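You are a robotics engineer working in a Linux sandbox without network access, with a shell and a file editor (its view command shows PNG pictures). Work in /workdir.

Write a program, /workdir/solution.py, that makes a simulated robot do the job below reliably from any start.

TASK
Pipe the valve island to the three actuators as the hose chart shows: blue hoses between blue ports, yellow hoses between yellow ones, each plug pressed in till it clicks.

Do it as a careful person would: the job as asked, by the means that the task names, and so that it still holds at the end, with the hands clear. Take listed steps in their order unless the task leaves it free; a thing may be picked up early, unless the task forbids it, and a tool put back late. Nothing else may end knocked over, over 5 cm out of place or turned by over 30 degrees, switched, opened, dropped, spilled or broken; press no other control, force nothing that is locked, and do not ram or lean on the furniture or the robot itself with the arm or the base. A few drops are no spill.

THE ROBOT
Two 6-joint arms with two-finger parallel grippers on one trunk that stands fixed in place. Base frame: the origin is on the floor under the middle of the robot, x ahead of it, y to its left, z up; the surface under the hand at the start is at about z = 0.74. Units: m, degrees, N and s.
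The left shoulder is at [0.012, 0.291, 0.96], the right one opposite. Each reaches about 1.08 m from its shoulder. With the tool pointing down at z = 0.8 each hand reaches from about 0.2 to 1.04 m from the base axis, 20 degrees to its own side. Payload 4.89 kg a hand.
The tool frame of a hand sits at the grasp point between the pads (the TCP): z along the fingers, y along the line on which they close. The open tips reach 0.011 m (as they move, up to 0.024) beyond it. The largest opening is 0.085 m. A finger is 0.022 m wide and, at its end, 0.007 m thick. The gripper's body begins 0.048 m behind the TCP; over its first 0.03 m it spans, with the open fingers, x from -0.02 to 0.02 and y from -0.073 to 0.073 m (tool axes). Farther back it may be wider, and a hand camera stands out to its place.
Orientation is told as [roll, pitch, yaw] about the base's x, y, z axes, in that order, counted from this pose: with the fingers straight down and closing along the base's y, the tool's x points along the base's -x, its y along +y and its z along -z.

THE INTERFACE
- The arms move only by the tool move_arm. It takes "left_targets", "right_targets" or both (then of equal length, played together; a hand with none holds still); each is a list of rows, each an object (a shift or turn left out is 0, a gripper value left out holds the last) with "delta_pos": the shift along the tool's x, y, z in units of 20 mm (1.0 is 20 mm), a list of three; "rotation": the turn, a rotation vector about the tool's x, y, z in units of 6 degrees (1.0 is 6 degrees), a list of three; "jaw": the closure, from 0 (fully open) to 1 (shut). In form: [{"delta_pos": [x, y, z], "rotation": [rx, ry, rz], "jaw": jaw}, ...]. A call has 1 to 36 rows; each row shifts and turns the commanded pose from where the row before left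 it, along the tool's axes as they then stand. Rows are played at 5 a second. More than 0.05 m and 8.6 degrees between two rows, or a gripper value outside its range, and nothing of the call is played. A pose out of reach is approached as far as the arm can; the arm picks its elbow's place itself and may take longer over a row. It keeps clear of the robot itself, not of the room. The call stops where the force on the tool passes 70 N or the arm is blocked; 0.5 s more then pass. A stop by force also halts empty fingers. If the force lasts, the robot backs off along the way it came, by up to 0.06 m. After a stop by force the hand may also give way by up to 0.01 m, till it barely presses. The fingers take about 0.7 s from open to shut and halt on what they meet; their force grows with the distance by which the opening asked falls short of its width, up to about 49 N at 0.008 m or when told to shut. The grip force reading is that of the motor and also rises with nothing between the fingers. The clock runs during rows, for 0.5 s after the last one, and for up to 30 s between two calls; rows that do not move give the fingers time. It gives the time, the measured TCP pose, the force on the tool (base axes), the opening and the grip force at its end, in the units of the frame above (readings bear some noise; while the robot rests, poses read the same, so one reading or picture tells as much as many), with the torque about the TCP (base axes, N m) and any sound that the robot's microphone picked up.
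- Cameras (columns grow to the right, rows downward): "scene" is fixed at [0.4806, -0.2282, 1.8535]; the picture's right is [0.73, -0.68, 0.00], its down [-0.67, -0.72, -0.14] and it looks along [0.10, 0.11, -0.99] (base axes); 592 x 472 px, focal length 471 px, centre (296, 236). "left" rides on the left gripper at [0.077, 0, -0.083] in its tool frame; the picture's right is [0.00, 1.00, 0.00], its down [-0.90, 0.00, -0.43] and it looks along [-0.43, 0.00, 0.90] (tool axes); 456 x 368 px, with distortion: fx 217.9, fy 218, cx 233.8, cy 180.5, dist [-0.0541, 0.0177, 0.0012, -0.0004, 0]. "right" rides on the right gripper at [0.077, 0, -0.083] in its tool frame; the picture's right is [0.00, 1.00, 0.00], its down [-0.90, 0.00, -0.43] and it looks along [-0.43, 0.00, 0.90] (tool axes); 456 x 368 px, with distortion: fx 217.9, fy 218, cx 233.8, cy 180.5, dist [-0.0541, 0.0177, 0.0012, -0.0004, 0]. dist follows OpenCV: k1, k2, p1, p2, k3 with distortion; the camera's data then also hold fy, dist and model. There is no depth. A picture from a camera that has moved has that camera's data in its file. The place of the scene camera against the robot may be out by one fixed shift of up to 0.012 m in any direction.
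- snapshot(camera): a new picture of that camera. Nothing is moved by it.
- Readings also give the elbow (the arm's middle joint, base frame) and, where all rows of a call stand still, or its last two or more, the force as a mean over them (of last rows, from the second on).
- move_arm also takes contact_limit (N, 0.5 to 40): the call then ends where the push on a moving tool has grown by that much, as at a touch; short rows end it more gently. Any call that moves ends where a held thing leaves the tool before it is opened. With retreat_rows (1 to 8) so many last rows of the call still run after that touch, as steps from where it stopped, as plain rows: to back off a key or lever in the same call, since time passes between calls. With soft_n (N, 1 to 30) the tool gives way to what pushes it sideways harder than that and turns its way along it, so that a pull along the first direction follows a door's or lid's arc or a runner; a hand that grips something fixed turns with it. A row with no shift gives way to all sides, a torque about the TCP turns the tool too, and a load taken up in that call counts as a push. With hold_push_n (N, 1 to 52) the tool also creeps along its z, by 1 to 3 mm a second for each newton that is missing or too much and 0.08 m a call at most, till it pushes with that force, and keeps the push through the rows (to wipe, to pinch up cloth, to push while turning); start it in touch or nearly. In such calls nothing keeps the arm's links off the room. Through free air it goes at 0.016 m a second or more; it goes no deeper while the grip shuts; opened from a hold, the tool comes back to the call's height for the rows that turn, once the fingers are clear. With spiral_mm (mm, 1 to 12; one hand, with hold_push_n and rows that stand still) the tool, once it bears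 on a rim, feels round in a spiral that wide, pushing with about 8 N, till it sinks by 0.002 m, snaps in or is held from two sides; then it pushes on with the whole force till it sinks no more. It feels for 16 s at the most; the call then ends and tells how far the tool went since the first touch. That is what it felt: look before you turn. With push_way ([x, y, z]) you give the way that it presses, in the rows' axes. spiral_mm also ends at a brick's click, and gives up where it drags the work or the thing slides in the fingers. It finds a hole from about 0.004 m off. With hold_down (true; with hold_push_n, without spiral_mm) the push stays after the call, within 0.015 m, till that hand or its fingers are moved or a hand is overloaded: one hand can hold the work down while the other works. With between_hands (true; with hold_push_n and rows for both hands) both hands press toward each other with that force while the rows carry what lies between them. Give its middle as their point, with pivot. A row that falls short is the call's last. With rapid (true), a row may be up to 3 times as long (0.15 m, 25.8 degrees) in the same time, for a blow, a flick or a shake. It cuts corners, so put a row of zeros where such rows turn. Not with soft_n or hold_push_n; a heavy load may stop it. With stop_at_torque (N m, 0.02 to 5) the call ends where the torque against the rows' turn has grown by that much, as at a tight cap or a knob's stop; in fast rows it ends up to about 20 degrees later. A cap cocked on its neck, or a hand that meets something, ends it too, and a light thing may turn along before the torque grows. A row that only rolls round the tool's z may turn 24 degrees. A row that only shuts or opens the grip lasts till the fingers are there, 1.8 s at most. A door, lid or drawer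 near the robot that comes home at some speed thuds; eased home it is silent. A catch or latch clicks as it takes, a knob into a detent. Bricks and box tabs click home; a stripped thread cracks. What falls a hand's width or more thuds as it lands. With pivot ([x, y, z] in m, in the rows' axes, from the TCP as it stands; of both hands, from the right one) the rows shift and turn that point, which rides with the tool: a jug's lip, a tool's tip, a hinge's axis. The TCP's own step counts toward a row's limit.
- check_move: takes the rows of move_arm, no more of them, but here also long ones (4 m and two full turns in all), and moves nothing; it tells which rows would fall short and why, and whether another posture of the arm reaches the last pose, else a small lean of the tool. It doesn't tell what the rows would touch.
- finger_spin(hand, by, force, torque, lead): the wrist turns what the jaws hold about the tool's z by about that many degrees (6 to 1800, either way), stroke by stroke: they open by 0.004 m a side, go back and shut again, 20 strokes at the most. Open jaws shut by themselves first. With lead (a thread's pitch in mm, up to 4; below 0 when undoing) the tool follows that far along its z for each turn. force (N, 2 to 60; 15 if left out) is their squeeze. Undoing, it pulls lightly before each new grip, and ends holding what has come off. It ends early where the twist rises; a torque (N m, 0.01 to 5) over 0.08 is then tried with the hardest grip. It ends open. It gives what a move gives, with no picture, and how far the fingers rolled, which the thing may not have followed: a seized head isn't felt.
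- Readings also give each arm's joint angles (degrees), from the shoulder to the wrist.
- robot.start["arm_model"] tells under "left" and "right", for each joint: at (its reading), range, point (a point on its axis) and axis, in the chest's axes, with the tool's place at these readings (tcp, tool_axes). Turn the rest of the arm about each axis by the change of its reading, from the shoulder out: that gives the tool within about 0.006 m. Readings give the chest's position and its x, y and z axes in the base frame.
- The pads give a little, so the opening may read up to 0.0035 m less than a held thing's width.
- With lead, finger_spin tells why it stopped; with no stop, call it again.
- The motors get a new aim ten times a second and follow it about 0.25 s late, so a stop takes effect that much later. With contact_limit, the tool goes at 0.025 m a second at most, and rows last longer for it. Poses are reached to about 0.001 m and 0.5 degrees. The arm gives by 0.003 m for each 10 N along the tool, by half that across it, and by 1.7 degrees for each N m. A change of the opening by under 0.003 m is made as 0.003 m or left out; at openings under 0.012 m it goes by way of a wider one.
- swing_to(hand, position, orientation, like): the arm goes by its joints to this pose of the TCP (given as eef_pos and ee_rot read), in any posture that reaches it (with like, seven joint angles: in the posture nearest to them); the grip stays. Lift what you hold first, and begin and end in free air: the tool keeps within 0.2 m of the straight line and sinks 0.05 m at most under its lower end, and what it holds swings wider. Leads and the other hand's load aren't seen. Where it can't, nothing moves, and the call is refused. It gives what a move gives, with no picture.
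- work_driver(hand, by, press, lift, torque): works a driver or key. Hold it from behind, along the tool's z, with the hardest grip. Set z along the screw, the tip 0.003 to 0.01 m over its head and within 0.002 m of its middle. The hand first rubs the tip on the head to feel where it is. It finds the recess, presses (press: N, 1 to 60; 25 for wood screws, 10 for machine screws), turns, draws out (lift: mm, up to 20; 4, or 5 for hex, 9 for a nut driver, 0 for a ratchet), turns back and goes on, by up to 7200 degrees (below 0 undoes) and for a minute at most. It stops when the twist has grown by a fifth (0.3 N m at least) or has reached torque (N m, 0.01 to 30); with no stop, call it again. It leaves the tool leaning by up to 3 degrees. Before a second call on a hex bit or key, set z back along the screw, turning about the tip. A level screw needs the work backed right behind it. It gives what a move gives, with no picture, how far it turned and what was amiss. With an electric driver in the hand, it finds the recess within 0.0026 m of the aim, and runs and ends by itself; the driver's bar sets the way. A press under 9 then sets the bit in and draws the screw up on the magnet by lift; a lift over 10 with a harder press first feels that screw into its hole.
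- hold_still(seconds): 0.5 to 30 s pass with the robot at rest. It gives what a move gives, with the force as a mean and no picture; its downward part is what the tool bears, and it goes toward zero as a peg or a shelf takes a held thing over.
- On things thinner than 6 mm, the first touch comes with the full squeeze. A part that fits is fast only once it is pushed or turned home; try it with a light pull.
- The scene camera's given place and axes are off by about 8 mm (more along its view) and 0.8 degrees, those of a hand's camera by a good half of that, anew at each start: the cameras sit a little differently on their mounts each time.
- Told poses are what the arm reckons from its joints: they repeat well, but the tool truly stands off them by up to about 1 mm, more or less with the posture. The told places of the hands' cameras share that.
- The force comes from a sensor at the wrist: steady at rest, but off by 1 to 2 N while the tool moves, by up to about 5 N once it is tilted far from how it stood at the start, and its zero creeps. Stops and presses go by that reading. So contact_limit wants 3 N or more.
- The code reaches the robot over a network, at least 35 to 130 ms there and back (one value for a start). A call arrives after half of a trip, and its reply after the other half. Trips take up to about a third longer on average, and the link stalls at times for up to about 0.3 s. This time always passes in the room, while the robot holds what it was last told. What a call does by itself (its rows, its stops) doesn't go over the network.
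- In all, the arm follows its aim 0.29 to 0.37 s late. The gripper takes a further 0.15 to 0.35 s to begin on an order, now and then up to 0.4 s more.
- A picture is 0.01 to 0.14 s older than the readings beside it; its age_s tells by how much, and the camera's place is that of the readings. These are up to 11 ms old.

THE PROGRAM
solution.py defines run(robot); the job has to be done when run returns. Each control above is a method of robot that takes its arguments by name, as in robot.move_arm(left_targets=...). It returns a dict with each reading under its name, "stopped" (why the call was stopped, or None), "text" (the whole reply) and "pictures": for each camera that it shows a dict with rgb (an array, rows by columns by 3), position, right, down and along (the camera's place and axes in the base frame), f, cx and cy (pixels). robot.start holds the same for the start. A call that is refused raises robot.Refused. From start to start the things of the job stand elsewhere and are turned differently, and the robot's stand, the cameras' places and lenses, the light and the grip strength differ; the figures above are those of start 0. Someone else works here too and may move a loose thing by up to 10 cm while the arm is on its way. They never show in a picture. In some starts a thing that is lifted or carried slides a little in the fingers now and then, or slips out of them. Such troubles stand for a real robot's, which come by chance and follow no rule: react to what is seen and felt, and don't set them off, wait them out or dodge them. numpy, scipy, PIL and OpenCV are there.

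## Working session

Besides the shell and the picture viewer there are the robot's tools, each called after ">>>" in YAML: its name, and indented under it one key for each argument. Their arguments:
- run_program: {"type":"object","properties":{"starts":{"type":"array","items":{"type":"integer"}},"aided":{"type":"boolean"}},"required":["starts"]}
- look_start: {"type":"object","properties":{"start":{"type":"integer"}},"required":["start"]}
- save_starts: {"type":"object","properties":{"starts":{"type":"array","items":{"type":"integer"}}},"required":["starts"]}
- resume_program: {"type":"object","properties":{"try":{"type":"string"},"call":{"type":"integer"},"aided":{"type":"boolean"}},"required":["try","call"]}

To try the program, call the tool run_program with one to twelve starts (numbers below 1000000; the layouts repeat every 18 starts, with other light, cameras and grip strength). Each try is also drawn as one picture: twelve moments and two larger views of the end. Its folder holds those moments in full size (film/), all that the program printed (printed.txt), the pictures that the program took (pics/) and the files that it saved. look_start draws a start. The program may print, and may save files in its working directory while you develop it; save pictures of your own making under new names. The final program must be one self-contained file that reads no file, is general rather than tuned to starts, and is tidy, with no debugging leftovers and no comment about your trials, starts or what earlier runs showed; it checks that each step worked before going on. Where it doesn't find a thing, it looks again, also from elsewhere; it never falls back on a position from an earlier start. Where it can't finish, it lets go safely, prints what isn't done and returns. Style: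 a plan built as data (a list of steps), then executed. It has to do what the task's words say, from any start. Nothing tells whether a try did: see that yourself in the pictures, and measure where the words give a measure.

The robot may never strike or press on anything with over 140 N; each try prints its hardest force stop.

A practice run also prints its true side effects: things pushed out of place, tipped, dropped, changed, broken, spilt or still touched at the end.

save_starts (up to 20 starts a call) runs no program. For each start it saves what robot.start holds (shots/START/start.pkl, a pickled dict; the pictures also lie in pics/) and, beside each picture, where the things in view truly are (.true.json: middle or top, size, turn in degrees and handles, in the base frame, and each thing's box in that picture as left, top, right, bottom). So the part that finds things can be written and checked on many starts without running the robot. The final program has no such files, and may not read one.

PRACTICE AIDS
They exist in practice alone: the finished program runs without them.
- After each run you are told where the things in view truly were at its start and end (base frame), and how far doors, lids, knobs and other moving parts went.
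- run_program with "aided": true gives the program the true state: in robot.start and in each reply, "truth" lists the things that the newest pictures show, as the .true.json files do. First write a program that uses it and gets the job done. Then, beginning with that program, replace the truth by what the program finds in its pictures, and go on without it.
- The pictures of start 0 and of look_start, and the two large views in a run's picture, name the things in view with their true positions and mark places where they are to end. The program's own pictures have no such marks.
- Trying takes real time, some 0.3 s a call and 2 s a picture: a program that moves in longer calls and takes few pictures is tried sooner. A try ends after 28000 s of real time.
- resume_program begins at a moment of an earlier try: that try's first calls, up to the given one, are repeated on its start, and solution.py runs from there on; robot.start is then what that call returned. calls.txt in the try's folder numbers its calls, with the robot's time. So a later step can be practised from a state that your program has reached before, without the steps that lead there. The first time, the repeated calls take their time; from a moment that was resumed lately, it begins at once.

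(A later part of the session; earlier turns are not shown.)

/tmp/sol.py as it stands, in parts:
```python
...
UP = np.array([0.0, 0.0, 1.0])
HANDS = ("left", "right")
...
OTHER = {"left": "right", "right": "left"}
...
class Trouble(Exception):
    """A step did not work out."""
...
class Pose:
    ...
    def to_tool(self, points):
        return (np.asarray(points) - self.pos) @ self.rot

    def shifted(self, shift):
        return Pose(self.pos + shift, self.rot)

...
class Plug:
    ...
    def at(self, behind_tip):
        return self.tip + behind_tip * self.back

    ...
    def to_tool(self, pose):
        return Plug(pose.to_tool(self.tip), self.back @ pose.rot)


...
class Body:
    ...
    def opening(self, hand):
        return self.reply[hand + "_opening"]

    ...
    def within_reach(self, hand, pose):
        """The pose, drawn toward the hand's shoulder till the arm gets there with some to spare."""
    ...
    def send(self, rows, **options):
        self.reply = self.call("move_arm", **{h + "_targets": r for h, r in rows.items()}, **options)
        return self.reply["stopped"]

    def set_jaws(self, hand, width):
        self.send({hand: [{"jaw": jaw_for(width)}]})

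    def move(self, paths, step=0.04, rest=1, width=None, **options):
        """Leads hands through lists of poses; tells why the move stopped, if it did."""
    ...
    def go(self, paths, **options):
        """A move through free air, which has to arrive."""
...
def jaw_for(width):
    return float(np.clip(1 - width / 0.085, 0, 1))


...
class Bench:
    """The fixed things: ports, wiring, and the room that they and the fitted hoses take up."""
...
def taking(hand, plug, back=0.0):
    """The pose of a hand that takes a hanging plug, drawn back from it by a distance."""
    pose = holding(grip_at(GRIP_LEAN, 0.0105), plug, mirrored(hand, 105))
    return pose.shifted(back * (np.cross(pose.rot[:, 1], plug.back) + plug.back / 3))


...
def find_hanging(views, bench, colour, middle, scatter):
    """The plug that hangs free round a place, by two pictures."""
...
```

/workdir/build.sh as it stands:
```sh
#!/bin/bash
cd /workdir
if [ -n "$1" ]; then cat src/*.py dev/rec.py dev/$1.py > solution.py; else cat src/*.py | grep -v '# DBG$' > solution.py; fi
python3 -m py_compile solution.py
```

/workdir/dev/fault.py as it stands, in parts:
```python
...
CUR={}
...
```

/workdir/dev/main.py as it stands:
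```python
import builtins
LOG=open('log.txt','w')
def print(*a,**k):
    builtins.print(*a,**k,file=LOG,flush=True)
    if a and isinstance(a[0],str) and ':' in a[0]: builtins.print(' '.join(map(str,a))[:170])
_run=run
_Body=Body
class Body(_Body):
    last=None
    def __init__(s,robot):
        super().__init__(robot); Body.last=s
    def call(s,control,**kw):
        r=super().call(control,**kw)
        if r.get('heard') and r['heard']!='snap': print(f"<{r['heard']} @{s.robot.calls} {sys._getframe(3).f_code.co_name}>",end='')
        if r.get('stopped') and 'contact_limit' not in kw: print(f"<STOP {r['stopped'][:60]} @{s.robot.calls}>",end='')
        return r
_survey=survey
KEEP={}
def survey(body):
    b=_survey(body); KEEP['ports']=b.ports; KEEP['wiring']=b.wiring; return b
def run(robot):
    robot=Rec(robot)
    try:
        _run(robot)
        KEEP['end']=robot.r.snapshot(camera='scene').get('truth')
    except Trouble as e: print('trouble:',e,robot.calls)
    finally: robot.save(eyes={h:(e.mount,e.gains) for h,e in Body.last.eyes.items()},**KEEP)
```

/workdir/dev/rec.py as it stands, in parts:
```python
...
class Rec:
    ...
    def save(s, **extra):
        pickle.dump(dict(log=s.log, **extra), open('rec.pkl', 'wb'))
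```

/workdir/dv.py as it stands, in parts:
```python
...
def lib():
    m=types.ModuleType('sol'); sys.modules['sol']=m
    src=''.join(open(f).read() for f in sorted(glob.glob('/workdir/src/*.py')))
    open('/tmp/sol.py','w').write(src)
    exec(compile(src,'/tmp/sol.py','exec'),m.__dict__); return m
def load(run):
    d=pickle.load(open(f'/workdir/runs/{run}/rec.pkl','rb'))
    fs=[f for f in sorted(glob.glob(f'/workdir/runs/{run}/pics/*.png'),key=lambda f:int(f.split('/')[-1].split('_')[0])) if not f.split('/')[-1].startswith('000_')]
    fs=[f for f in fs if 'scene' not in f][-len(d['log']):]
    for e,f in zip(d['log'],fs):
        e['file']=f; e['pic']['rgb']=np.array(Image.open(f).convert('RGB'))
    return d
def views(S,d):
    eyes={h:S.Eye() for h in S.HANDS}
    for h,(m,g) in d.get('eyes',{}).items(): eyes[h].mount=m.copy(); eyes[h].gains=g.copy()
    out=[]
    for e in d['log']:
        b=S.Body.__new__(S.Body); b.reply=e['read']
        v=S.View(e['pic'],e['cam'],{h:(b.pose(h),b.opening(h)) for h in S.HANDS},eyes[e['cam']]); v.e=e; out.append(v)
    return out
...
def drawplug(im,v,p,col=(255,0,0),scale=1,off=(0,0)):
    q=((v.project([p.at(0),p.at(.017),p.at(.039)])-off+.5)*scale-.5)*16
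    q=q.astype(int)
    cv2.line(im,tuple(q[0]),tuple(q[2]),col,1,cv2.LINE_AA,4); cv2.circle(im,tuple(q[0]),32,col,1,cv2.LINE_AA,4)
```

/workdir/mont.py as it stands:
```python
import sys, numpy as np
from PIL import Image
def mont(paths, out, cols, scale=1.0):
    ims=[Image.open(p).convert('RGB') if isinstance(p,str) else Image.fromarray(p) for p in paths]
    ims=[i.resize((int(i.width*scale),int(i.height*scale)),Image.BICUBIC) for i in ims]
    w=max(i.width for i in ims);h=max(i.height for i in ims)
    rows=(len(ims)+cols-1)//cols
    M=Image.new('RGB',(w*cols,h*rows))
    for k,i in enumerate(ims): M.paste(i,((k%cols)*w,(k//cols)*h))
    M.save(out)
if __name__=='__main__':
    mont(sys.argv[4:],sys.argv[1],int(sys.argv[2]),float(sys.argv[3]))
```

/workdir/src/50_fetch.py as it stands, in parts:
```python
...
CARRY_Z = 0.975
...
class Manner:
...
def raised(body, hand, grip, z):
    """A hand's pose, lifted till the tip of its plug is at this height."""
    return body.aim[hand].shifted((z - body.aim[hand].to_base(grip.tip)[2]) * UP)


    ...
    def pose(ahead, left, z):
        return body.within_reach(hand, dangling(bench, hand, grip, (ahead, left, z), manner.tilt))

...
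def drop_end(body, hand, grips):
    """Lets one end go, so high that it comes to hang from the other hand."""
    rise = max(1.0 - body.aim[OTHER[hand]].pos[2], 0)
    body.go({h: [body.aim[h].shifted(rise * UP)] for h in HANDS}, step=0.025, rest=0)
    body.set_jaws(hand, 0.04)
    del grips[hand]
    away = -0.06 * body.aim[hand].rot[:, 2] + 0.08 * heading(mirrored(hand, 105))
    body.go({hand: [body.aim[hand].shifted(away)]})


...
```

```bash
cd /workdir && python3 - <<'E'
p='src/50_fetch.py'; s=open(p).read()
s=s.replace("body.go({h: [body.aim[h].shifted(rise * UP)] for h in HANDS}, step=0.025, rest=0)","body.go({h: [body.within_reach(h, body.aim[h].shifted(rise * UP))] for h in HANDS}, step=0.025, rest=0)")
open(p,'w').write(s)
E
cat dev/main.py > dev/fault2.py; cat >> dev/fault2.py <<'E'
DONE=set(); CUR={}
_fit_hose=fit_hose
KINDS=['skip1','slideL','skip2','slideR','drop','slideP']
def fit_hose(body,bench,step):
    CUR['n']=CUR.get('n',-1)+1; CUR['bench']=bench; CUR['k']=0
    CUR['kind']=KINDS[(CUR['n']+int(abs(bench.ports[0,0,0,1])*1e6))%6]
    print('KIND',CUR['kind'])
    return _fit_hose(body,bench,step)
def slip(body,h):
    body.send({h:[{'jaw':jaw_for(.02)},{'jaw':jaw_for(.02)},{'jaw':1.0},{'jaw':1.0},{'jaw':1.0}]}); body.aim[h]=body.pose(h); body.set_jaws(h,0)
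    print(' INJECT slide',h,body.opening(h))
_sight=sight_hanging
def sight_hanging(body,bench,hand,colour,expected,scatter):
    CUR['k']+=1
    if CUR['kind']=='skip1' and CUR['k']<=1 or CUR['kind']=='skip2' and CUR['k']<=2: return None
    return _sight(body,bench,hand,colour,expected,scatter)
_take=take_hanging
def take_hanging(body,hand,plug):
    n=CUR['n']; h=OTHER[hand]
    if n in DONE or CUR['kind'] not in('drop','slideP'): return _take(body,hand,plug)
    DONE.add(n)
    if CUR['kind']=='slideP':
        slip(body,h); raise Trouble('INJECT holder slide')
    body.set_jaws(h,.04); body.move({h:[body.aim[h]]},rest=4); body.set_jaws(h,0)
    raise Trouble(f'INJECT full drop {h} opening {body.opening(h)}')
_carry=carry
def carry(body,bench,colour,ends,grips,sights):
    n=CUR['n']
    if n not in DONE and CUR['kind'] in('slideL','slideR'):
        DONE.add(n); z=CARRY_Z if len(bench.arches) else .9
        body.go({h:[raised(body,h,grips[h],z)] for h in ends},step=.025)
        slip(body,'left' if CUR['kind']=='slideL' else 'right')
    return _carry(body,bench,colour,ends,grips,sights)
SEEN={}
_print=print
def print(*a,**k):
    if a and isinstance(a[0],str) and ':' in a[0] and not a[0].startswith(('done','not done','giving')): return builtins.print(*a,**k,file=LOG,flush=True)
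    _print(*a,**k)
E
./build.sh fault2
```

```text
(no output)
```

>>> run_program:
  starts: [216,221,223,228,231,233]
  aided: true

```text
start 216: the program ran to its end; ended at 803 s after 553 calls; force stops 0; side effects: none; picture: runs/029_start216/film.png
truly, at the start (base frame, m): blue air hose middle [0.522, 0.093, 0.744]; blue hose plug middle [0.518, -0.095, 0.747], turned -180.0 degrees; blue hose plug middle [0.517, 0.281, 0.747], turned 0.0 degrees; blue air hose middle [0.564, 0.089, 0.744]; blue hose plug middle [0.562, -0.099, 0.747], turned -179.0 degrees; blue hose plug middle [0.557, 0.277, 0.747], turned 1.0 degrees; blue air hose middle [0.657, 0.063, 0.744]; blue hose plug middle [0.639, -0.124, 0.747], turned 176.0 degrees; blue hose plug middle [0.665, 0.251, 0.747], turned -4.0 degrees; yellow air hose middle [0.511, -0.395, 0.744]; yellow hose plug middle [0.507, -0.207, 0.747], turned 0.0 degrees; yellow hose plug middle [0.505, -0.583, 0.747], turned 180.0 degrees; yellow air hose middle [0.563, -0.422, 0.744]; yellow hose plug middle [0.555, -0.235, 0.747], turned 1.0 degrees; yellow hose plug middle [0.562, -0.611, 0.747], turned -179.0 degrees; yellow air hose middle [0.63, -0.397, 0.744]
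truly, at the end (base frame, m): blue air hose middle [0.74, -0.085, 0.917]; blue hose plug middle [0.78, -0.132, 0.834], turned -132.0 degrees; blue hose plug middle [0.688, -0.058, 0.806], turned 91.0 degrees; blue air hose middle [0.748, -0.206, 0.907]; blue hose plug middle [0.78, -0.302, 0.834], turned -158.0 degrees; blue hose plug middle [0.688, -0.132, 0.806], turned 81.0 degrees; blue air hose middle [0.741, -0.09, 0.892]; blue hose plug middle [0.688, -0.206, 0.806], turned 102.0 degrees; blue hose plug middle [0.78, 0.038, 0.834], turned 38.0 degrees; yellow air hose middle [0.738, -0.113, 0.915]; yellow hose plug middle [0.688, -0.094, 0.806], turned 80.0 degrees; yellow hose plug middle [0.78, -0.168, 0.834], turned -152.0 degrees; yellow air hose middle [0.741, -0.24, 0.908]; yellow hose plug middle [0.688, -0.168, 0.806], turned 101.0 degrees; yellow hose plug middle [0.78, -0.338, 0.834], turned -151.0 degrees; yellow air hose middle [0.741, -0.126, 0.892]
done: all plugs were heard to snap home

start 221: the program ran to its end; ended at 1998 s after 1544 calls; force stops 0; side effects: none; picture: runs/029_start221/film.png
truly, at the start (base frame, m): blue air hose middle [0.513, 0.051, 0.744]; blue hose plug middle [0.507, -0.138, 0.747], turned 180.0 degrees; blue hose plug middle [0.509, 0.238, 0.747], turned 0.0 degrees; blue air hose middle [0.608, 0.095, 0.744]; blue hose plug middle [0.602, -0.093, 0.747], turned 180.0 degrees; blue hose plug middle [0.604, 0.283, 0.747], turned 0.0 degrees; blue air hose middle [0.649, 0.034, 0.744]; blue hose plug middle [0.637, -0.153, 0.747], turned 178.0 degrees; blue hose plug middle [0.652, 0.222, 0.747], turned -2.0 degrees; yellow air hose middle [0.52, -0.448, 0.744]; yellow hose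 plug middle [0.518, -0.26, 0.747], turned -1.0 degrees; yellow hose plug middle [0.512, -0.636, 0.747], turned 179.0 degrees; yellow air hose middle [0.628, -0.485, 0.744]; yellow hose plug middle [0.556, -0.314, 0.747], turned 27.0 degrees; yellow hose plug middle [0.662, -0.668, 0.747], turned -174.0 degrees; yellow air hose middle [0.619, -0.405, 0.747]
truly, at the end (base frame, m): blue air hose middle [0.748, -0.241, 0.899]; blue hose plug middle [0.78, -0.352, 0.834], turned -133.0 degrees; blue hose plug middle [0.688, -0.182, 0.806], turned 138.0 degrees; blue air hose middle [0.748, -0.139, 0.89]; blue hose plug middle [0.688, -0.256, 0.806], turned 160.0 degrees; blue hose plug middle [0.78, -0.012, 0.834], turned 67.0 degrees; blue air hose middle [0.744, -0.128, 0.915]; blue hose plug middle [0.78, -0.182, 0.834], turned -143.0 degrees; blue hose plug middle [0.688, -0.108, 0.806], turned 80.0 degrees; yellow air hose middle [0.739, -0.163, 0.915]; yellow hose plug middle [0.688, -0.144, 0.807], turned 80.0 degrees; yellow hose plug middle [0.78, -0.218, 0.834], turned -161.0 degrees; yellow air hose middle [0.754, -0.295, 0.905]; yellow hose plug middle [0.688, -0.218, 0.806], turned 80.0 degrees; yellow hose plug middle [0.78, -0.388, 0.834], turned 170.0 degrees; yellow air hose middle [0.745, -0.177, 0.891]
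done: all plugs were heard to snap home

start 223: the program ran to its end; ended at 984 s after 691 calls; force stops 0; side effects: none; picture: runs/029_start223/film.png
truly, at the start (base frame, m): blue air hose middle [0.535, 0.112, 0.744]; blue hose plug middle [0.525, -0.076, 0.747], turned 179.0 degrees; blue hose plug middle [0.534, 0.3, 0.747], turned -1.0 degrees; blue air hose middle [0.625, 0.107, 0.744]; blue hose plug middle [0.573, -0.074, 0.747], turned 165.0 degrees; blue hose plug middle [0.668, 0.29, 0.747], turned -15.0 degrees; blue air hose middle [0.662, 0.188, 0.744]; blue hose plug middle [0.612, 0.006, 0.747], turned 165.0 degrees; blue hose plug middle [0.701, 0.372, 0.747], turned -14.0 degrees; yellow air hose middle [0.611, -0.361, 0.745]; yellow hose plug middle [0.566, -0.179, 0.747], turned -169.0 degrees; yellow hose plug middle [0.681, -0.535, 0.748], turned 22.0 degrees; yellow air hose middle [0.592, -0.325, 0.747]; yellow hose plug middle [0.579, -0.138, 0.747], turned 6.0 degrees; yellow hose plug middle [0.573, -0.511, 0.747], turned 172.0 degrees; yellow air hose middle [0.626, -0.296, 0.746]
truly, at the end (base frame, m): blue air hose middle [0.744, -0.158, 0.908]; blue hose plug middle [0.78, -0.252, 0.834], turned -132.0 degrees; blue hose plug middle [0.688, -0.082, 0.806], turned 107.0 degrees; blue air hose middle [0.739, -0.016, 0.91]; blue hose plug middle [0.78, -0.082, 0.834], turned -133.0 degrees; blue hose plug middle [0.688, -0.008, 0.806], turned 139.0 degrees; blue air hose middle [0.739, -0.039, 0.892]; blue hose plug middle [0.688, -0.156, 0.806], turned 160.0 degrees; blue hose plug middle [0.78, 0.088, 0.834], turned 14.0 degrees; yellow air hose middle [0.722, -0.206, 0.907]; yellow hose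 plug middle [0.688, -0.118, 0.806], turned -101.0 degrees; yellow hose plug middle [0.78, -0.288, 0.834], turned 108.0 degrees; yellow air hose middle [0.739, -0.075, 0.893]; yellow hose plug middle [0.78, 0.051, 0.834], turned 11.0 degrees; yellow hose plug middle [0.688, -0.192, 0.806], turned 161.0 degrees; yellow air hose middle [0.743, -0.063, 0.914]
done: all plugs were heard to snap home

start 228: the program ran to its end; ended at 911 s after 678 calls; force stops 0; side effects: none; picture: runs/029_start228/film.png
truly, at the start (base frame, m): blue air hose middle [0.532, 0.081, 0.744]; blue hose plug middle [0.524, -0.107, 0.747], turned 179.0 degrees; blue hose plug middle [0.532, 0.269, 0.747], turned -1.0 degrees; blue air hose middle [0.583, 0.078, 0.744]; blue hose plug middle [0.577, -0.11, 0.747], turned 180.0 degrees; blue hose plug middle [0.578, 0.266, 0.747], turned 0.0 degrees; blue air hose middle [0.646, 0.08, 0.744]; blue hose plug middle [0.631, -0.108, 0.747], turned 177.0 degrees; blue hose plug middle [0.651, 0.268, 0.747], turned -3.0 degrees; yellow air hose middle [0.56, -0.5, 0.744]; yellow hose plug middle [0.518, -0.317, 0.747], turned 11.0 degrees; yellow hose plug middle [0.592, -0.685, 0.747], turned -169.0 degrees; yellow air hose middle [0.625, -0.365, 0.744]; yellow hose plug middle [0.597, -0.179, 0.747], turned 7.0 degrees; yellow hose plug middle [0.644, -0.552, 0.747], turned -173.0 degrees; yellow air hose middle [0.651, -0.125, 0.747]
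truly, at the end (base frame, m): blue air hose middle [0.743, -0.26, 0.908]; blue hose plug middle [0.78, -0.352, 0.834], turned -133.0 degrees; blue hose plug middle [0.688, -0.182, 0.806], turned 80.0 degrees; blue air hose middle [0.738, -0.123, 0.913]; blue hose plug middle [0.78, -0.182, 0.834], turned -132.0 degrees; blue hose plug middle [0.688, -0.108, 0.806], turned 139.0 degrees; blue air hose middle [0.741, -0.139, 0.892]; blue hose plug middle [0.688, -0.256, 0.806], turned 160.0 degrees; blue hose plug middle [0.78, -0.012, 0.834], turned 41.0 degrees; yellow air hose middle [0.74, -0.175, 0.893]; yellow hose plug middle [0.78, -0.048, 0.834], turned 12.0 degrees; yellow hose plug middle [0.688, -0.292, 0.806], turned 162.0 degrees; yellow air hose middle [0.755, -0.164, 0.909]; yellow hose plug middle [0.688, -0.144, 0.806], turned 97.0 degrees; yellow hose plug middle [0.78, -0.218, 0.834], turned 109.0 degrees; yellow air hose middle [0.745, -0.292, 0.908]
done: all plugs were heard to snap home

start 231: the program ran to its end; ended at 1216 s after 904 calls; force stops 0; side effects: none; picture: runs/029_start231/film.png
truly, at the start (base frame, m): blue air hose middle [0.72, 0.241, 0.744]; blue hose plug middle [0.682, 0.057, 0.747], turned 168.0 degrees; blue hose plug middle [0.733, 0.427, 0.747], turned -2.0 degrees; blue air hose middle [0.732, 0.166, 0.747]; blue hose plug middle [0.718, -0.019, 0.747], turned 170.0 degrees; blue hose plug middle [0.698, 0.348, 0.747], turned 19.0 degrees; blue air hose middle [0.881, 0.237, 0.744]; blue hose plug middle [0.883, 0.049, 0.747], turned -178.0 degrees; blue hose plug middle [0.869, 0.425, 0.747], turned 2.0 degrees; yellow air hose middle [0.676, -0.316, 0.744]; yellow hose plug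 middle [0.664, -0.129, 0.747], turned 2.0 degrees; yellow hose plug middle [0.679, -0.505, 0.747], turned -178.0 degrees; yellow air hose middle [0.8, -0.203, 0.747]; yellow hose plug middle [0.766, -0.018, 0.747], turned -75.0 degrees; yellow hose plug middle [0.816, -0.39, 0.747], turned -174.0 degrees; yellow air hose middle [0.874, -0.299, 0.744]
truly, at the end (base frame, m): blue air hose middle [0.895, 0.011, 0.891]; blue hose plug middle [0.838, -0.106, 0.806], turned 158.0 degrees; blue hose plug middle [0.93, 0.137, 0.834], turned 70.0 degrees; blue air hose middle [0.889, 0.012, 0.917]; blue hose plug middle [0.93, -0.032, 0.834], turned 168.0 degrees; blue hose plug middle [0.838, 0.042, 0.806], turned 140.0 degrees; blue air hose middle [0.898, -0.106, 0.907]; blue hose plug middle [0.93, -0.203, 0.834], turned -161.0 degrees; blue hose plug middle [0.838, -0.032, 0.806], turned 80.0 degrees; yellow air hose middle [0.887, -0.011, 0.914]; yellow hose plug middle [0.838, 0.006, 0.806], turned 81.0 degrees; yellow hose plug middle [0.93, -0.068, 0.834], turned -144.0 degrees; yellow air hose middle [0.891, -0.026, 0.89]; yellow hose plug middle [0.93, 0.101, 0.834], turned 72.0 degrees; yellow hose plug middle [0.838, -0.142, 0.806], turned 100.0 degrees; yellow air hose middle [0.903, -0.149, 0.904]
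done: all plugs were heard to snap home

start 233: the program ran to its end; ended at 1293 s after 995 calls; force stops 0; side effects: ai hose yellow2 a on the floor; ai hose yellow2 b on the floor; picture: runs/029_start233/film.png
truly, at the start (base frame, m): blue air hose middle [0.62, 0.102, 0.744]; blue hose plug middle [0.62, -0.086, 0.747], turned -179.0 degrees; blue hose plug middle [0.611, 0.29, 0.747], turned 1.0 degrees; blue air hose middle [0.652, 0.164, 0.744]; blue hose plug middle [0.663, -0.024, 0.747], turned -175.0 degrees; blue hose plug middle [0.632, 0.351, 0.747], turned 5.0 degrees; blue air hose middle [0.727, 0.182, 0.744]; blue hose plug middle [0.723, -0.006, 0.747], turned -180.0 degrees; blue hose plug middle [0.722, 0.37, 0.747], turned 0.0 degrees; yellow air hose middle [0.627, -0.368, 0.744]; yellow hose plug middle [0.608, -0.181, 0.747], turned 4.0 degrees; yellow hose plug middle [0.637, -0.556, 0.747], turned -176.0 degrees; yellow air hose middle [0.7, -0.254, 0.744]; yellow hose plug middle [0.728, -0.068, 0.747], turned -10.0 degrees; yellow hose plug middle [0.663, -0.438, 0.747], turned 170.0 degrees; yellow air hose middle [0.776, -0.318, 0.745]
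truly, at the end (base frame, m): blue air hose middle [0.845, -0.155, 0.907]; blue hose plug middle [0.88, -0.252, 0.834], turned -140.0 degrees; blue hose plug middle [0.788, -0.082, 0.806], turned 140.0 degrees; blue air hose middle [0.843, -0.032, 0.916]; blue hose plug middle [0.88, -0.082, 0.834], turned -133.0 degrees; blue hose plug middle [0.788, -0.008, 0.806], turned 101.0 degrees; blue air hose middle [0.842, -0.029, 0.89]; blue hose plug middle [0.788, -0.156, 0.806], turned 159.0 degrees; blue hose plug middle [0.88, 0.088, 0.834], turned 71.0 degrees; yellow air hose middle [0.852, -0.058, 0.909]; yellow hose plug middle [0.788, -0.044, 0.806], turned 79.0 degrees; yellow hose plug middle [0.88, -0.118, 0.834], turned 168.0 degrees; yellow air hose middle [0.838, -0.075, 0.893]; yellow hose plug middle [0.88, 0.051, 0.834], turned 11.0 degrees; yellow hose plug middle [0.788, -0.192, 0.806], turned 159.0 degrees; yellow air hose middle [0.428, -0.226, 0.006]
not done: yellow hose of valve 2
```

```bash
cd /workdir; cat > sumlog.py <<'E'
import sys,re,glob
for f in sorted(glob.glob(f'/workdir/runs/{sys.argv[1]}*/log.txt')):
    t=open(f).read()
    t=re.sub(r' grip [lr] ([\d.]+) fwd (\S+) up (\S+) (\d+)deg m(\S+?)(?= |[a-z]|<)',lambda m:f' g({m[1]},{m[2]},{m[4]},{m[5]})' if abs(float(m[2]))>5 or int(m[4])>9 or float(m[5])<.8 else '',t)
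    t=re.sub(r' hover [lr] \S+ -?[\d.]+| \[[-\d. ]{6,10}\](?= \[| in|[a-z])| in [lr] \[.*?\].*| -?\d+~-?\d+N/-?[\d.]+| snap [lr]| depth [\d.]+','',t)
    t=re.sub(r'(blue|yellow) hose of valve \d: ','!',t); t=re.sub(r'(blue|yellow) hose of valve \d [\d.]+ \d+','',t)
    t=re.sub(r'\s+',' ',t).replace('KIND','\n ').replace('None None','-').replace(' at call ','@').replace('hang left','hL').replace('hang right','hR').replace('. ',' ').replace('.]',']')
    t=re.sub(r' \[ ?(-?[\d.]+) +(-?[\d.]+) +(-?[01]\.?\d*) *\](?= \d)',lambda m:'/'+m[3],t)
    print(f.split('/')[-2],t[:int(sys.argv[2])])
E
python3 sumlog.py 029 3300
```

```text
029_start216  support [11 12 13 14 12 8 6 7 13 12 5 4] 
  skip2 pick right 50 [ 0.61 -0.579] 265 hR 0 - 84 hR 1 - 87 hR 2 [ 12 36 -35]/1 99 snap r snap l 
  slideR pick left 50 [0.664 0.245] 86 hL 0 [11 -1 1]/1 159 INJECT slide right 0.016 !a plug has slid in the fingers@171 g(16.0,3.6,13,0.93) snap r snap l 
  drop pick left 50 [0.556 0.271] 91 hL 0 [15 -5 -1]/1 241 <thud @242 take_hanging>!INJECT full drop left opening 0.0@244 pick left 50 [0.516 0.275] 91 hL 0 [ 7 -3 -1]/1 274 snap l snap r 
  slideP pick right 50 [ 0.562 -0.605] 271 hR 0 [ 9 2 -1]/1 338 <thud, thud @339 take_hanging> INJECT slide right 0.0 !INJECT holder slide@340 pick right 50 [ 0.505 -0.577] 270 hR 0 [13 2 -2]/1 371 snap l snap r 
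  skip1 pick right 50 [ 0.607 -0.435] 275 hR 0 - 426 hR 1 [ 7 -31 -26]/0.97 441 snap l snap r 
  slideL pick right 50 [ 0.574 -0.229] 272 hR 0 [17 -9 6]/1 506 g(16.0,2.5,11,0.98) INJECT slide left 0.016 !a plug has slid in the fingers@518 g(16.0,-1.0,10,0.97) snap l snap r done: all plugs were heard to snap home 
029_start221  support [10 11 13 13 11 8 6 6 11 12 5 4] 
  slideR pick right 50 [ 0.662 -0.663] 275 hR 0 [12 -1 -3]/1 105 INJECT slide right 0.0 !a plug has slid in the fingers@117 hL 0 - 149 hL 1 [-13 72 -43]/0.77 163 !the hanging plug was not caught@168 hL 0 - 198 hL 1 [-14 73 -44]/0.78 212 !the hanging plug was not caught@217 hL 0 - 247 hL 1 [-15 73 -45]/0.78 261 !the hanging plug was not caught@266 hL 0 - 296 hL 1 [-15 74 -44]/0.77 310 !the hanging plug was not caught@315 hL 0 - 345 hL 1 [-12 75 -45]/0.78 360 !the hanging plug was not caught@365 hL 0 - 395 hL 1 [-12 78 -47]/0.78 409 !the hanging plug was not caught@414 hL 0 - 444 hL 1 [-13 84 -56]/0.77 458 !the hanging plug was not caught@463 pick right 50 [ 0.604 -0.596] 273 hR 0 [11 2 -4]/1 504 snap r snap l 
  drop pick left 50 [0.654 0.217] 90 hL 0 [14 0 -0]/1 570 <thud @571 take_hanging>!INJECT full drop left opening 0.0@573 pick left 50 [0.605 0.277] 87 hL 0 [12 -3 -2]/1 603 snap r snap l 
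  slideP pick left 50 [0.511 0.233] 89 hL 0 [ 8 -2 2]/1 666 <thud @667 take_hanging> INJECT slide left 0.0 !INJECT holder slide@668 pick right 50 [ 0.612 -0.489] 279 hR 0 [ 7 1 -3]/0.97 707 g(16.0,-4.2,10,0.91) snap l snap r 
  skip1 pick right 50 [ 0.514 -0.63 ] 269 hR 0 - 759 hR 1 [ 4 -32 -38]/1 774 g(15.2,-5.2,4,0.94) snap l snap r 
  slideL pick left 20 [ 0.572 -0.122] 84 hL 0 [14 4 9]/1 840 g(16.0,3.3,10,0.85)!a plug sits badly in the fingers@853 hR 0 [-28 -16 4]/0.93 866 INJECT slide left 0.0 !a plug has slid in the fingers@878 hR 0 [-46 -37 4]/0.81 903 snap l snap r 
  skip2 pick left 20 [0.625 0.199] 128 hL 0 - 956 hL 1 - 959 hL 2 [-104 52 -15]/0.82 986 g(13.5,0.9,10,0.98)!a plug sits badly in the fingers@1000 hR 0 [ 21 -47 20]/0.9 1022 !a plug sits badly in the fingers@1035 hL 0 [-18 22 8]/0.8 1048 !the hanging plug was not caught@1053 hL 0 [-8 28 1]/0.8 1072 !the hanging plug was not caught@1077 hL 0 [-9 28 -0]/0.8 1102 !the hanging plug was not caught@1107 hL 0 [-9 29 -1]/0.8 1132 !the hanging plug was not caught@1137 hL 0 [-8 30 -2]/0.8 1162 !the hanging plug was not caught@1167 hL 0 [-8 30 -3]/0.8 1186 !the hanging plug was not caught@1191 pick left 20 [0.628 0.168] 134 hL 0 - 1247 hL 1 - 1274 hL 2 - 1301 !the other end does not hang free@1302 hL 0 - 1331 hL 1 - 1358 hL 2 - 1385 !the other end does not hang free@1386 hL 0 - 1415 hL 1 - 1442 hL 2 [-99 57 -20]/0.8 1466 g(14.0,1.3,10,0.98) g(14.7,-5.1,2,0.96)!a plug sits badly in the fingers@1480 hR 0 [ 25 -47 25]/0.86 1502 g(14.0,5.0,10,0.98) snap l snap r done: all plugs were heard to snap home 
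029_start223  support [ 9 11 12 13 11 9 4 5 13 12 4 4] 
  slideP pick right 50 [ 0.679 -0.529] 294 hR 0 [-15 -5 2]/1 95 <thud @96 take_hanging> INJECT slide right 0.0 !INJECT holder slide@97 pick right 50 [ 0.574 -0.512] 267 hR 0 [11 6 -5]/1 133 g(16.0,6.4,2,0.95) snap r snap l 
  skip1 pick left 50 [0.7 0.367] 77 hL 0 - 188 hL 1 [ 5 29 -32]/1 204 snap r snap l 
  slideL pick left 50 [0.667 0.285] 76 hL 0 [10 -1 -1]/1 281 INJECT slide left 0.0052 !a plug has slid in the fingers@293 !a plug has slid out of the fingers@300 hR 0 - 328 hR 1 [-67 -74 -16]/0.83 343 snap l snap r 
  skip2 pick right 50 [ 0.595 -0.48 ] 262 hR 0 - 404 hR 1 - 407 hR 2 [ 11 38 -36]/1 419 snap l snap r 
  slideR pick left 50 [0.535 0.295] 88 hL 0 [15 -1 -3]/1 486 INJECT slide right 0.014 !a plug has slid in the fingers@499 g(14.0,4.2,18,0.92)!a plug sits badly in the fingers@511 hL 0 [ 6 14 -4]/1 527 snap l snap r 
  drop pick left 50 [0.559 0.171] 98 hL 0 [-9 3 10]/0.97 594 <thud, thud @595 take_hanging>!INJECT full drop left opening 0.0@597 pick right 50 [ 0.589 -0.449] 240 hR 0 - 642 hR 1 [-52 -39 -15]/0.97 654 snap l snap r done: all plugs were heard to snap home 
029_start228  support [10 11 13 14 12 8 6 6 12 11 4 4] 
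  slideP pick right 50 [ 0.644 -0.546] 276 hR 0/0.99 99 <thud @100 take_hanging> INJECT slide right 0.0 !INJECT holder slide@101 pick right 50 [ 0.592 -0.678] 281 hR 0 [ 7 2 -3]/1 131 snap r snap l 
  skip1 pick left 50 [0.652 0.263] 87 hL 0 - 190 hL 1 [ 7 27 -31]/1 204 snap r snap l 
  slideL pick left 50 [0.579 0.261] 90 hL 0 [11 -1 -1]/1 264 INJECT slide left 0.0 !a plug has slid in the fingers@276 hR 0 [-71 -32 12]/0.96 295 snap l snap r 
  skip2 pick right 50 [ 0.571 -0.294] 285 hR 0 - 346 hR 1 - 349 hR 2 [ 85 5 -34]/0.94 361 g(13.9,11.3,19,0.98)!a plug sits badly in the fingers@375 hR 0 - 403 hR 1 [ 57 -56 -30]/1 427 snap l snap r 
  slideR pick left 50 [0.533 0.264] 88 hL 0 [ 9 1 -2]/1 498 INJECT slide right 0.0139 !a plug has slid in the fingers@511 g(13.9,-2.7,16,0.87)!a plug sits badly in the fingers@523 hL 0 [ 2 13 -4]/1 539 snap l snap r 
  drop pick left 20 [0.66 0.057] 86 hL 0 [13 -2 4]/1 605 <thud, thud @606 take_hanging>!INJECT full drop left opening 0.0@608 pick right 50 [ 0.597 -0.481] 272 hR 0 [13 1 1]/0.98 644 snap l snap r done: all plugs were heard to snap home 
029_start231  support [10 13 14 14 12 9 4 4 7 9 5 4] 
  drop pick right 50 [ 0.849 -0.481] 263 <thud @103 go><STOP stopped in row 5 (right hand): the held thing left the tool; @103>!a move was stopped: stopped in row 5 (right hand): the held thing left the tool; the commanded pose is now the measured one@103 pick right 50 [ 0.846 -0.497] 263 hR 0 [ 8 3 -7]/1 144 <thud @145 take_hanging>!INJECT full drop right opening 0.0@147 pick right 50 [ 0.815 -0.385] 275 hR 0/0.87 177 !the hanging plug was not caught@182 hR 0/0.86 195 !the hanging plug was not caught@200 hR 0/0.86 213 !the hanging plug was not caught@218 hR 0/0.86 231 !the hanging plug was not caught@236 hR 0/0.86 249 !the hanging plug was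 not caught@254 hR 0/0.86 267 !the hanging plug was not caught@272 pick right 50 [ 0.775 -0.424] 268 hR 0 [ 16 -15 14]/0.99 311 g(16.1,4.1,14,0.99) snap r snap l 
  slideP pick left 50 [0.868 0.418] 93 hL 0 [10 -1 -7]/1 383 <thud @384 take_hanging> INJECT slide left 0.0 !INJECT holder slide@385 pick left 50 [0.733 0.422] 86 hL 0 [ 9 -2 -4]/1 418 snap r snap l 
  skip1 pick left 50 [0.684 0.35 ] 96 hL 0 - 484 hL 1 [ 9 28 -27]/1 499 snap l snap r 
  slideL pick right 50 [ 0.679 -0.5 ] 272 hR 0 [ 9 -2 -6]/1 569 INJECT slide left 0.0157 !a plug has slid in the fingers@581 g(15.7,6.5,20,0.99)!a plug sits badly in the fingers@593 hR 0 [ -4 -14 -4]/1 609 snap l snap r 
  skip2 pick right 50 [ 0.743 -0.319] 275 hR 0 - 666 hR 1 - 670 hR 2 [ 9 38 -30]/0.97 682 snap l snap r 
  slideR pick right 50 [ 0.722 -0.138] 276 hR 0 [16 -8 7]/1 748 g(16.1,3.0,11,0.99) INJECT slide right 0.0 !a plug has slid in the fingers@761 hL 0 - 794 hL 1 [-43 54 -25]/0.85 809 !the hanging plug was not caught@814 hL 0 [-72 75 -4]/0.9 833 g(13.3,-10.9,12,0.17)!a plug sits badly in the fingers@846 hL 0 [-56 32 -2]/0.89 868 g(14.0,8.8,5,0.97) snap l snap r done: all plugs were heard to snap home 
029_start233  support [10 12 13 14 12 9 4 4 10 9 4 4] 
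  skip1 pick right 50 [ 0.665 -0.433] 260 hR 0 - 91 hR 1 [ 3 -27 -29]/1 103 snap r snap l 
  slideL pick left 50 [0.723 0.365] 91 hL 0 [19 -3 -0]/1 168 INJECT slide left 0.0 !the left hand did not reach its goal@180 hR 0 - 211 hR 1 [-78 -74 -24]/0.88 232 snap r snap l 
  skip2 pick left 50 [0.634 0.345] 95 hL 0 - 284 hL 1 - 290 hL 2 [ 13 -36 -37]/1 303 snap l snap r 
  slideR pick right 50 [ 0.638 -0.551] 274 hR 0 [ 2 3 -0]/1 372 INJECT slide right 0.0044 !a plug has slid in the fingers@385 !a plug has slid out of the fingers@392 hL 0 [-46 43 -6]/0.94 405 snap l snap r 
  drop pick left 50 [0.613 0.285] 91 hL 0 [13 -1 -2]/1 499 <thud @500 take_hanging>!INJECT full drop left opening 0.0@502 pick left 50 [ 0.681 -0.033] 73 hL 0 - 546 hL 1 [ 52 36 -23]/0.99 561 snap l snap r 
  slideP pick right 50 [ 0.647 -0.205] 134 hR 0 - 646 hR 1 [ 54 -56 -43]/1 673 <thud, thud, thud, thud @674 take_hanging> INJECT slide right 0.0 !INJECT holder slide@675 !no yellow plug lies within reach@697 !no yellow plug lies within reach@718 !no yellow plug lies within reach@739 !no yellow plug lies within reach@760 !no yellow plug lies within reach@781 !no yellow plug lies within reach@802 !no yellow plug lies within reach@823 !no yellow plug lies within reach@844 !no yellow plug lies within reach@865 !no yellow plug lies within reach@886 !no yellow plug lies within reach@907 !no yellow plug lies within reach@928 !no yellow plug lies within reach@949 !no yellow plug lies within reach@970 !no yellow plug lies within reach@991 not done: yellow hose of valve 2 
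```

```bash
cd /workdir && cat > /tmp/t.py <<'E'
import sys; sys.path.insert(0,'/workdir')
from dv import *
S=lib(); ims=[]
for run,calls in (('029_start221',(163,1048)),('029_start231',(177,809))):
    d=load(run); V=views(S,d); b=S.Bench(d['ports'],d['wiring']); C=open(f'/workdir/runs/{run}/calls.txt').read().split('\n')
    for c in calls:
        g=[v for v in V if c-7<=v.e['call']<=c][-2:]; hand=g[0].hand; hp=g[0].hands[S.OTHER[hand]][0].pos
        T=[t for v in g for t in v.e['truth'] if 'hose plug' in t['name'] and np.linalg.norm(t['centre']-hp)>.05 and t['centre'][2]>.76 and b.frame.to_tool(t['centre'])[0]<-.03]
        t=T[-1]; p=S.find_hanging(g,b,t['name'].split()[0],np.array(t['centre']),.06)
        goal=S.taking(hand,p)
        print(run,c,hand,'err',(1000*(p.at(.022)-t['centre'])).round(1),'back',p.back.round(2),'tilt',t['tilt'],'tool z',goal.rot[:,2].round(2),'y',goal.rot[:,1].round(2),[x.split()[1] for x in C if x and x.split()[0].isdigit() and c<=int(x.split()[0])<=c+5])
        for v in g:
            im=v.e['pic']['rgb'].copy(); drawplug(im,v,p); im=im[::-1,::-1].copy(); cv2.putText(im,f"{v.e['call']} {v.hand}",(5,20),0,.6,(255,0,0),2); ims.append(im)
Image.fromarray(np.vstack([np.hstack(ims[i:i+4]) for i in range(0,len(ims),4)])).save('/workdir/v/a.png')
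E
python3 /tmp/t.py
```

```text
029_start221 163 right err [ 1.7  1.8 -1.1] back [ 0.19 -0.61  0.77] tilt 40 tool z [-0.    0.97 -0.23] y [-0.96  0.06  0.27] ['168.1', '170.6', '172.9', '174.4', '176.2', '177.5']
029_start221 1048 right err [-5.5 -3.9  4.8] back [ 0.21 -0.56  0.8 ] tilt 37 tool z [-0.01  0.96 -0.28] y [-0.95  0.07  0.29] ['1350.5', '1353.0', '1355.3', '1356.9', '1358.4', '1359.7']
029_start231 177 left err [-5.2  4.4  4.7] back [-0.4   0.29  0.87] tilt 6 tool z [ 0.46 -0.79 -0.41] y [0.89 0.37 0.29] ['170.5', '172.6', '174.9', '176.4', '177.9', '179.2']Traceback (most recent call last):
  File "/tmp/t.py", line 9, in <module>
    t=T[-1]; p=S.find_hanging(g,b,t['name'].split()[0],np.array(t['centre']),.06)
      ~^^^^
IndexError: list index out of range
```

View /workdir/v/a.png

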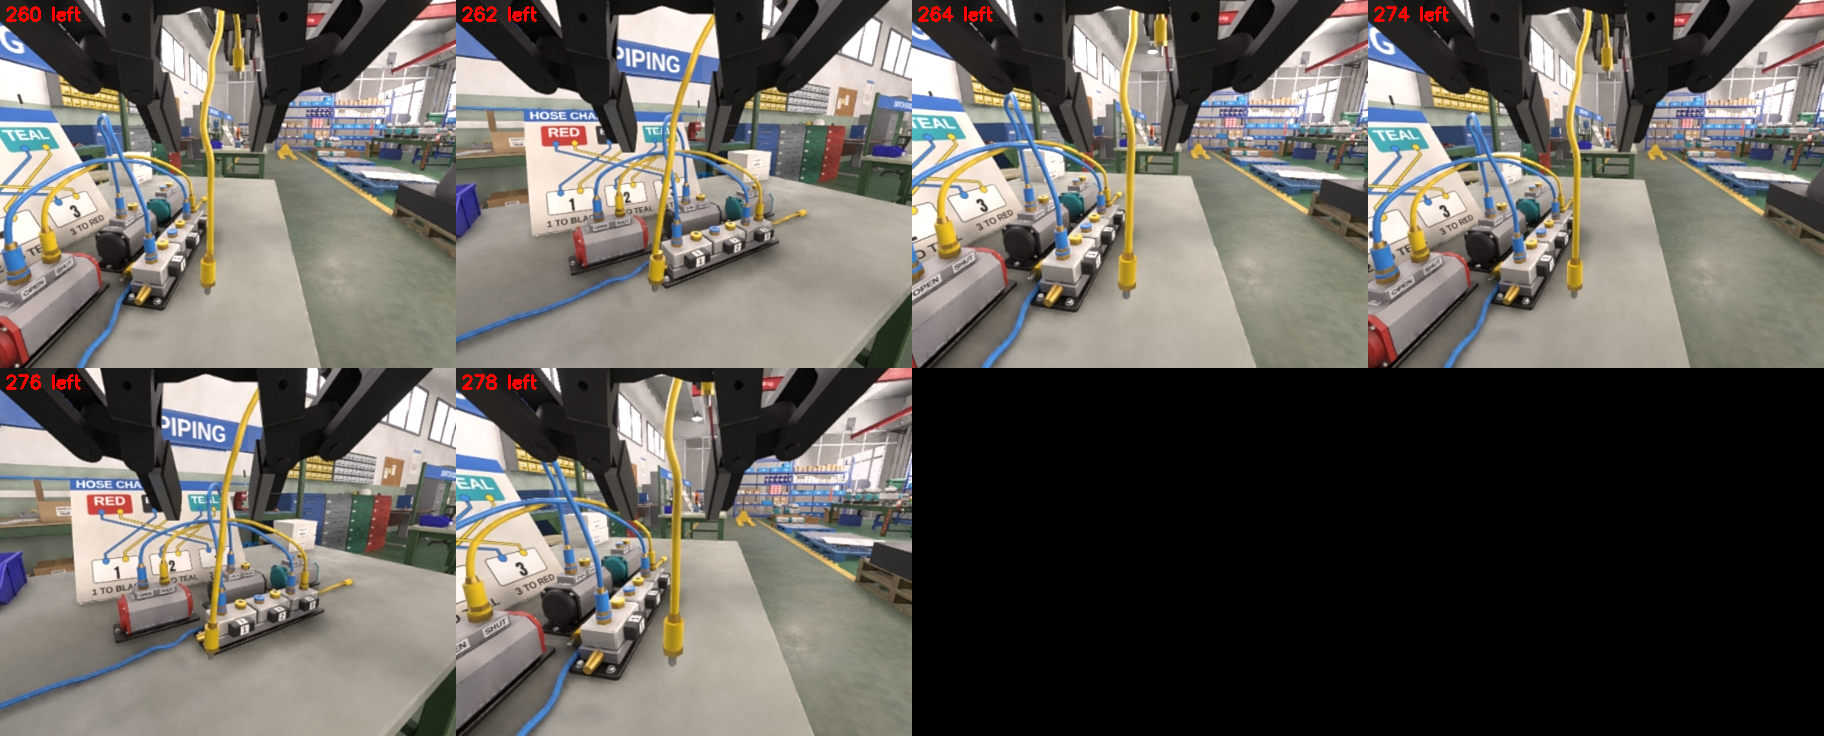

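```bash
cd /workdir && sed -i "s/('029_start231',(177,809))/('029_start231',(177,195))/" /tmp/t.py && python3 /tmp/t.py | cut -c1-200
```

```text
029_start221 163 right err [ 1.7  1.8 -1.1] back [ 0.19 -0.61  0.77] tilt 40 tool z [-0.    0.97 -0.23] y [-0.96  0.06  0.27] ['168.1', '170.6', '172.9', '174.4', '176.2', '177.5']
029_start221 1048 right err [-5.5 -3.9  4.8] back [ 0.21 -0.56  0.8 ] tilt 37 tool z [-0.01  0.96 -0.28] y [-0.95  0.07  0.29] ['1350.5', '1353.0', '1355.3', '1356.9', '1358.4', '1359.7']
029_start231 177 left err [-5.2  4.4  4.7] back [-0.4   0.29  0.87] tilt 6 tool z [ 0.46 -0.79 -0.41] y [0.89 0.37 0.29] ['170.5', '172.6', '174.9', '176.4', '177.9', '179.2']
029_start231 195 left err [-0.6 -0.  -1.1] back [ 0.01 -0.13  0.99] tilt 6 tool z [ 0.16 -0.51 -0.84] y [0.97 0.26 0.03] ['193.6', '195.7', '198.0', '199.5', '201.0', '202.3']
```

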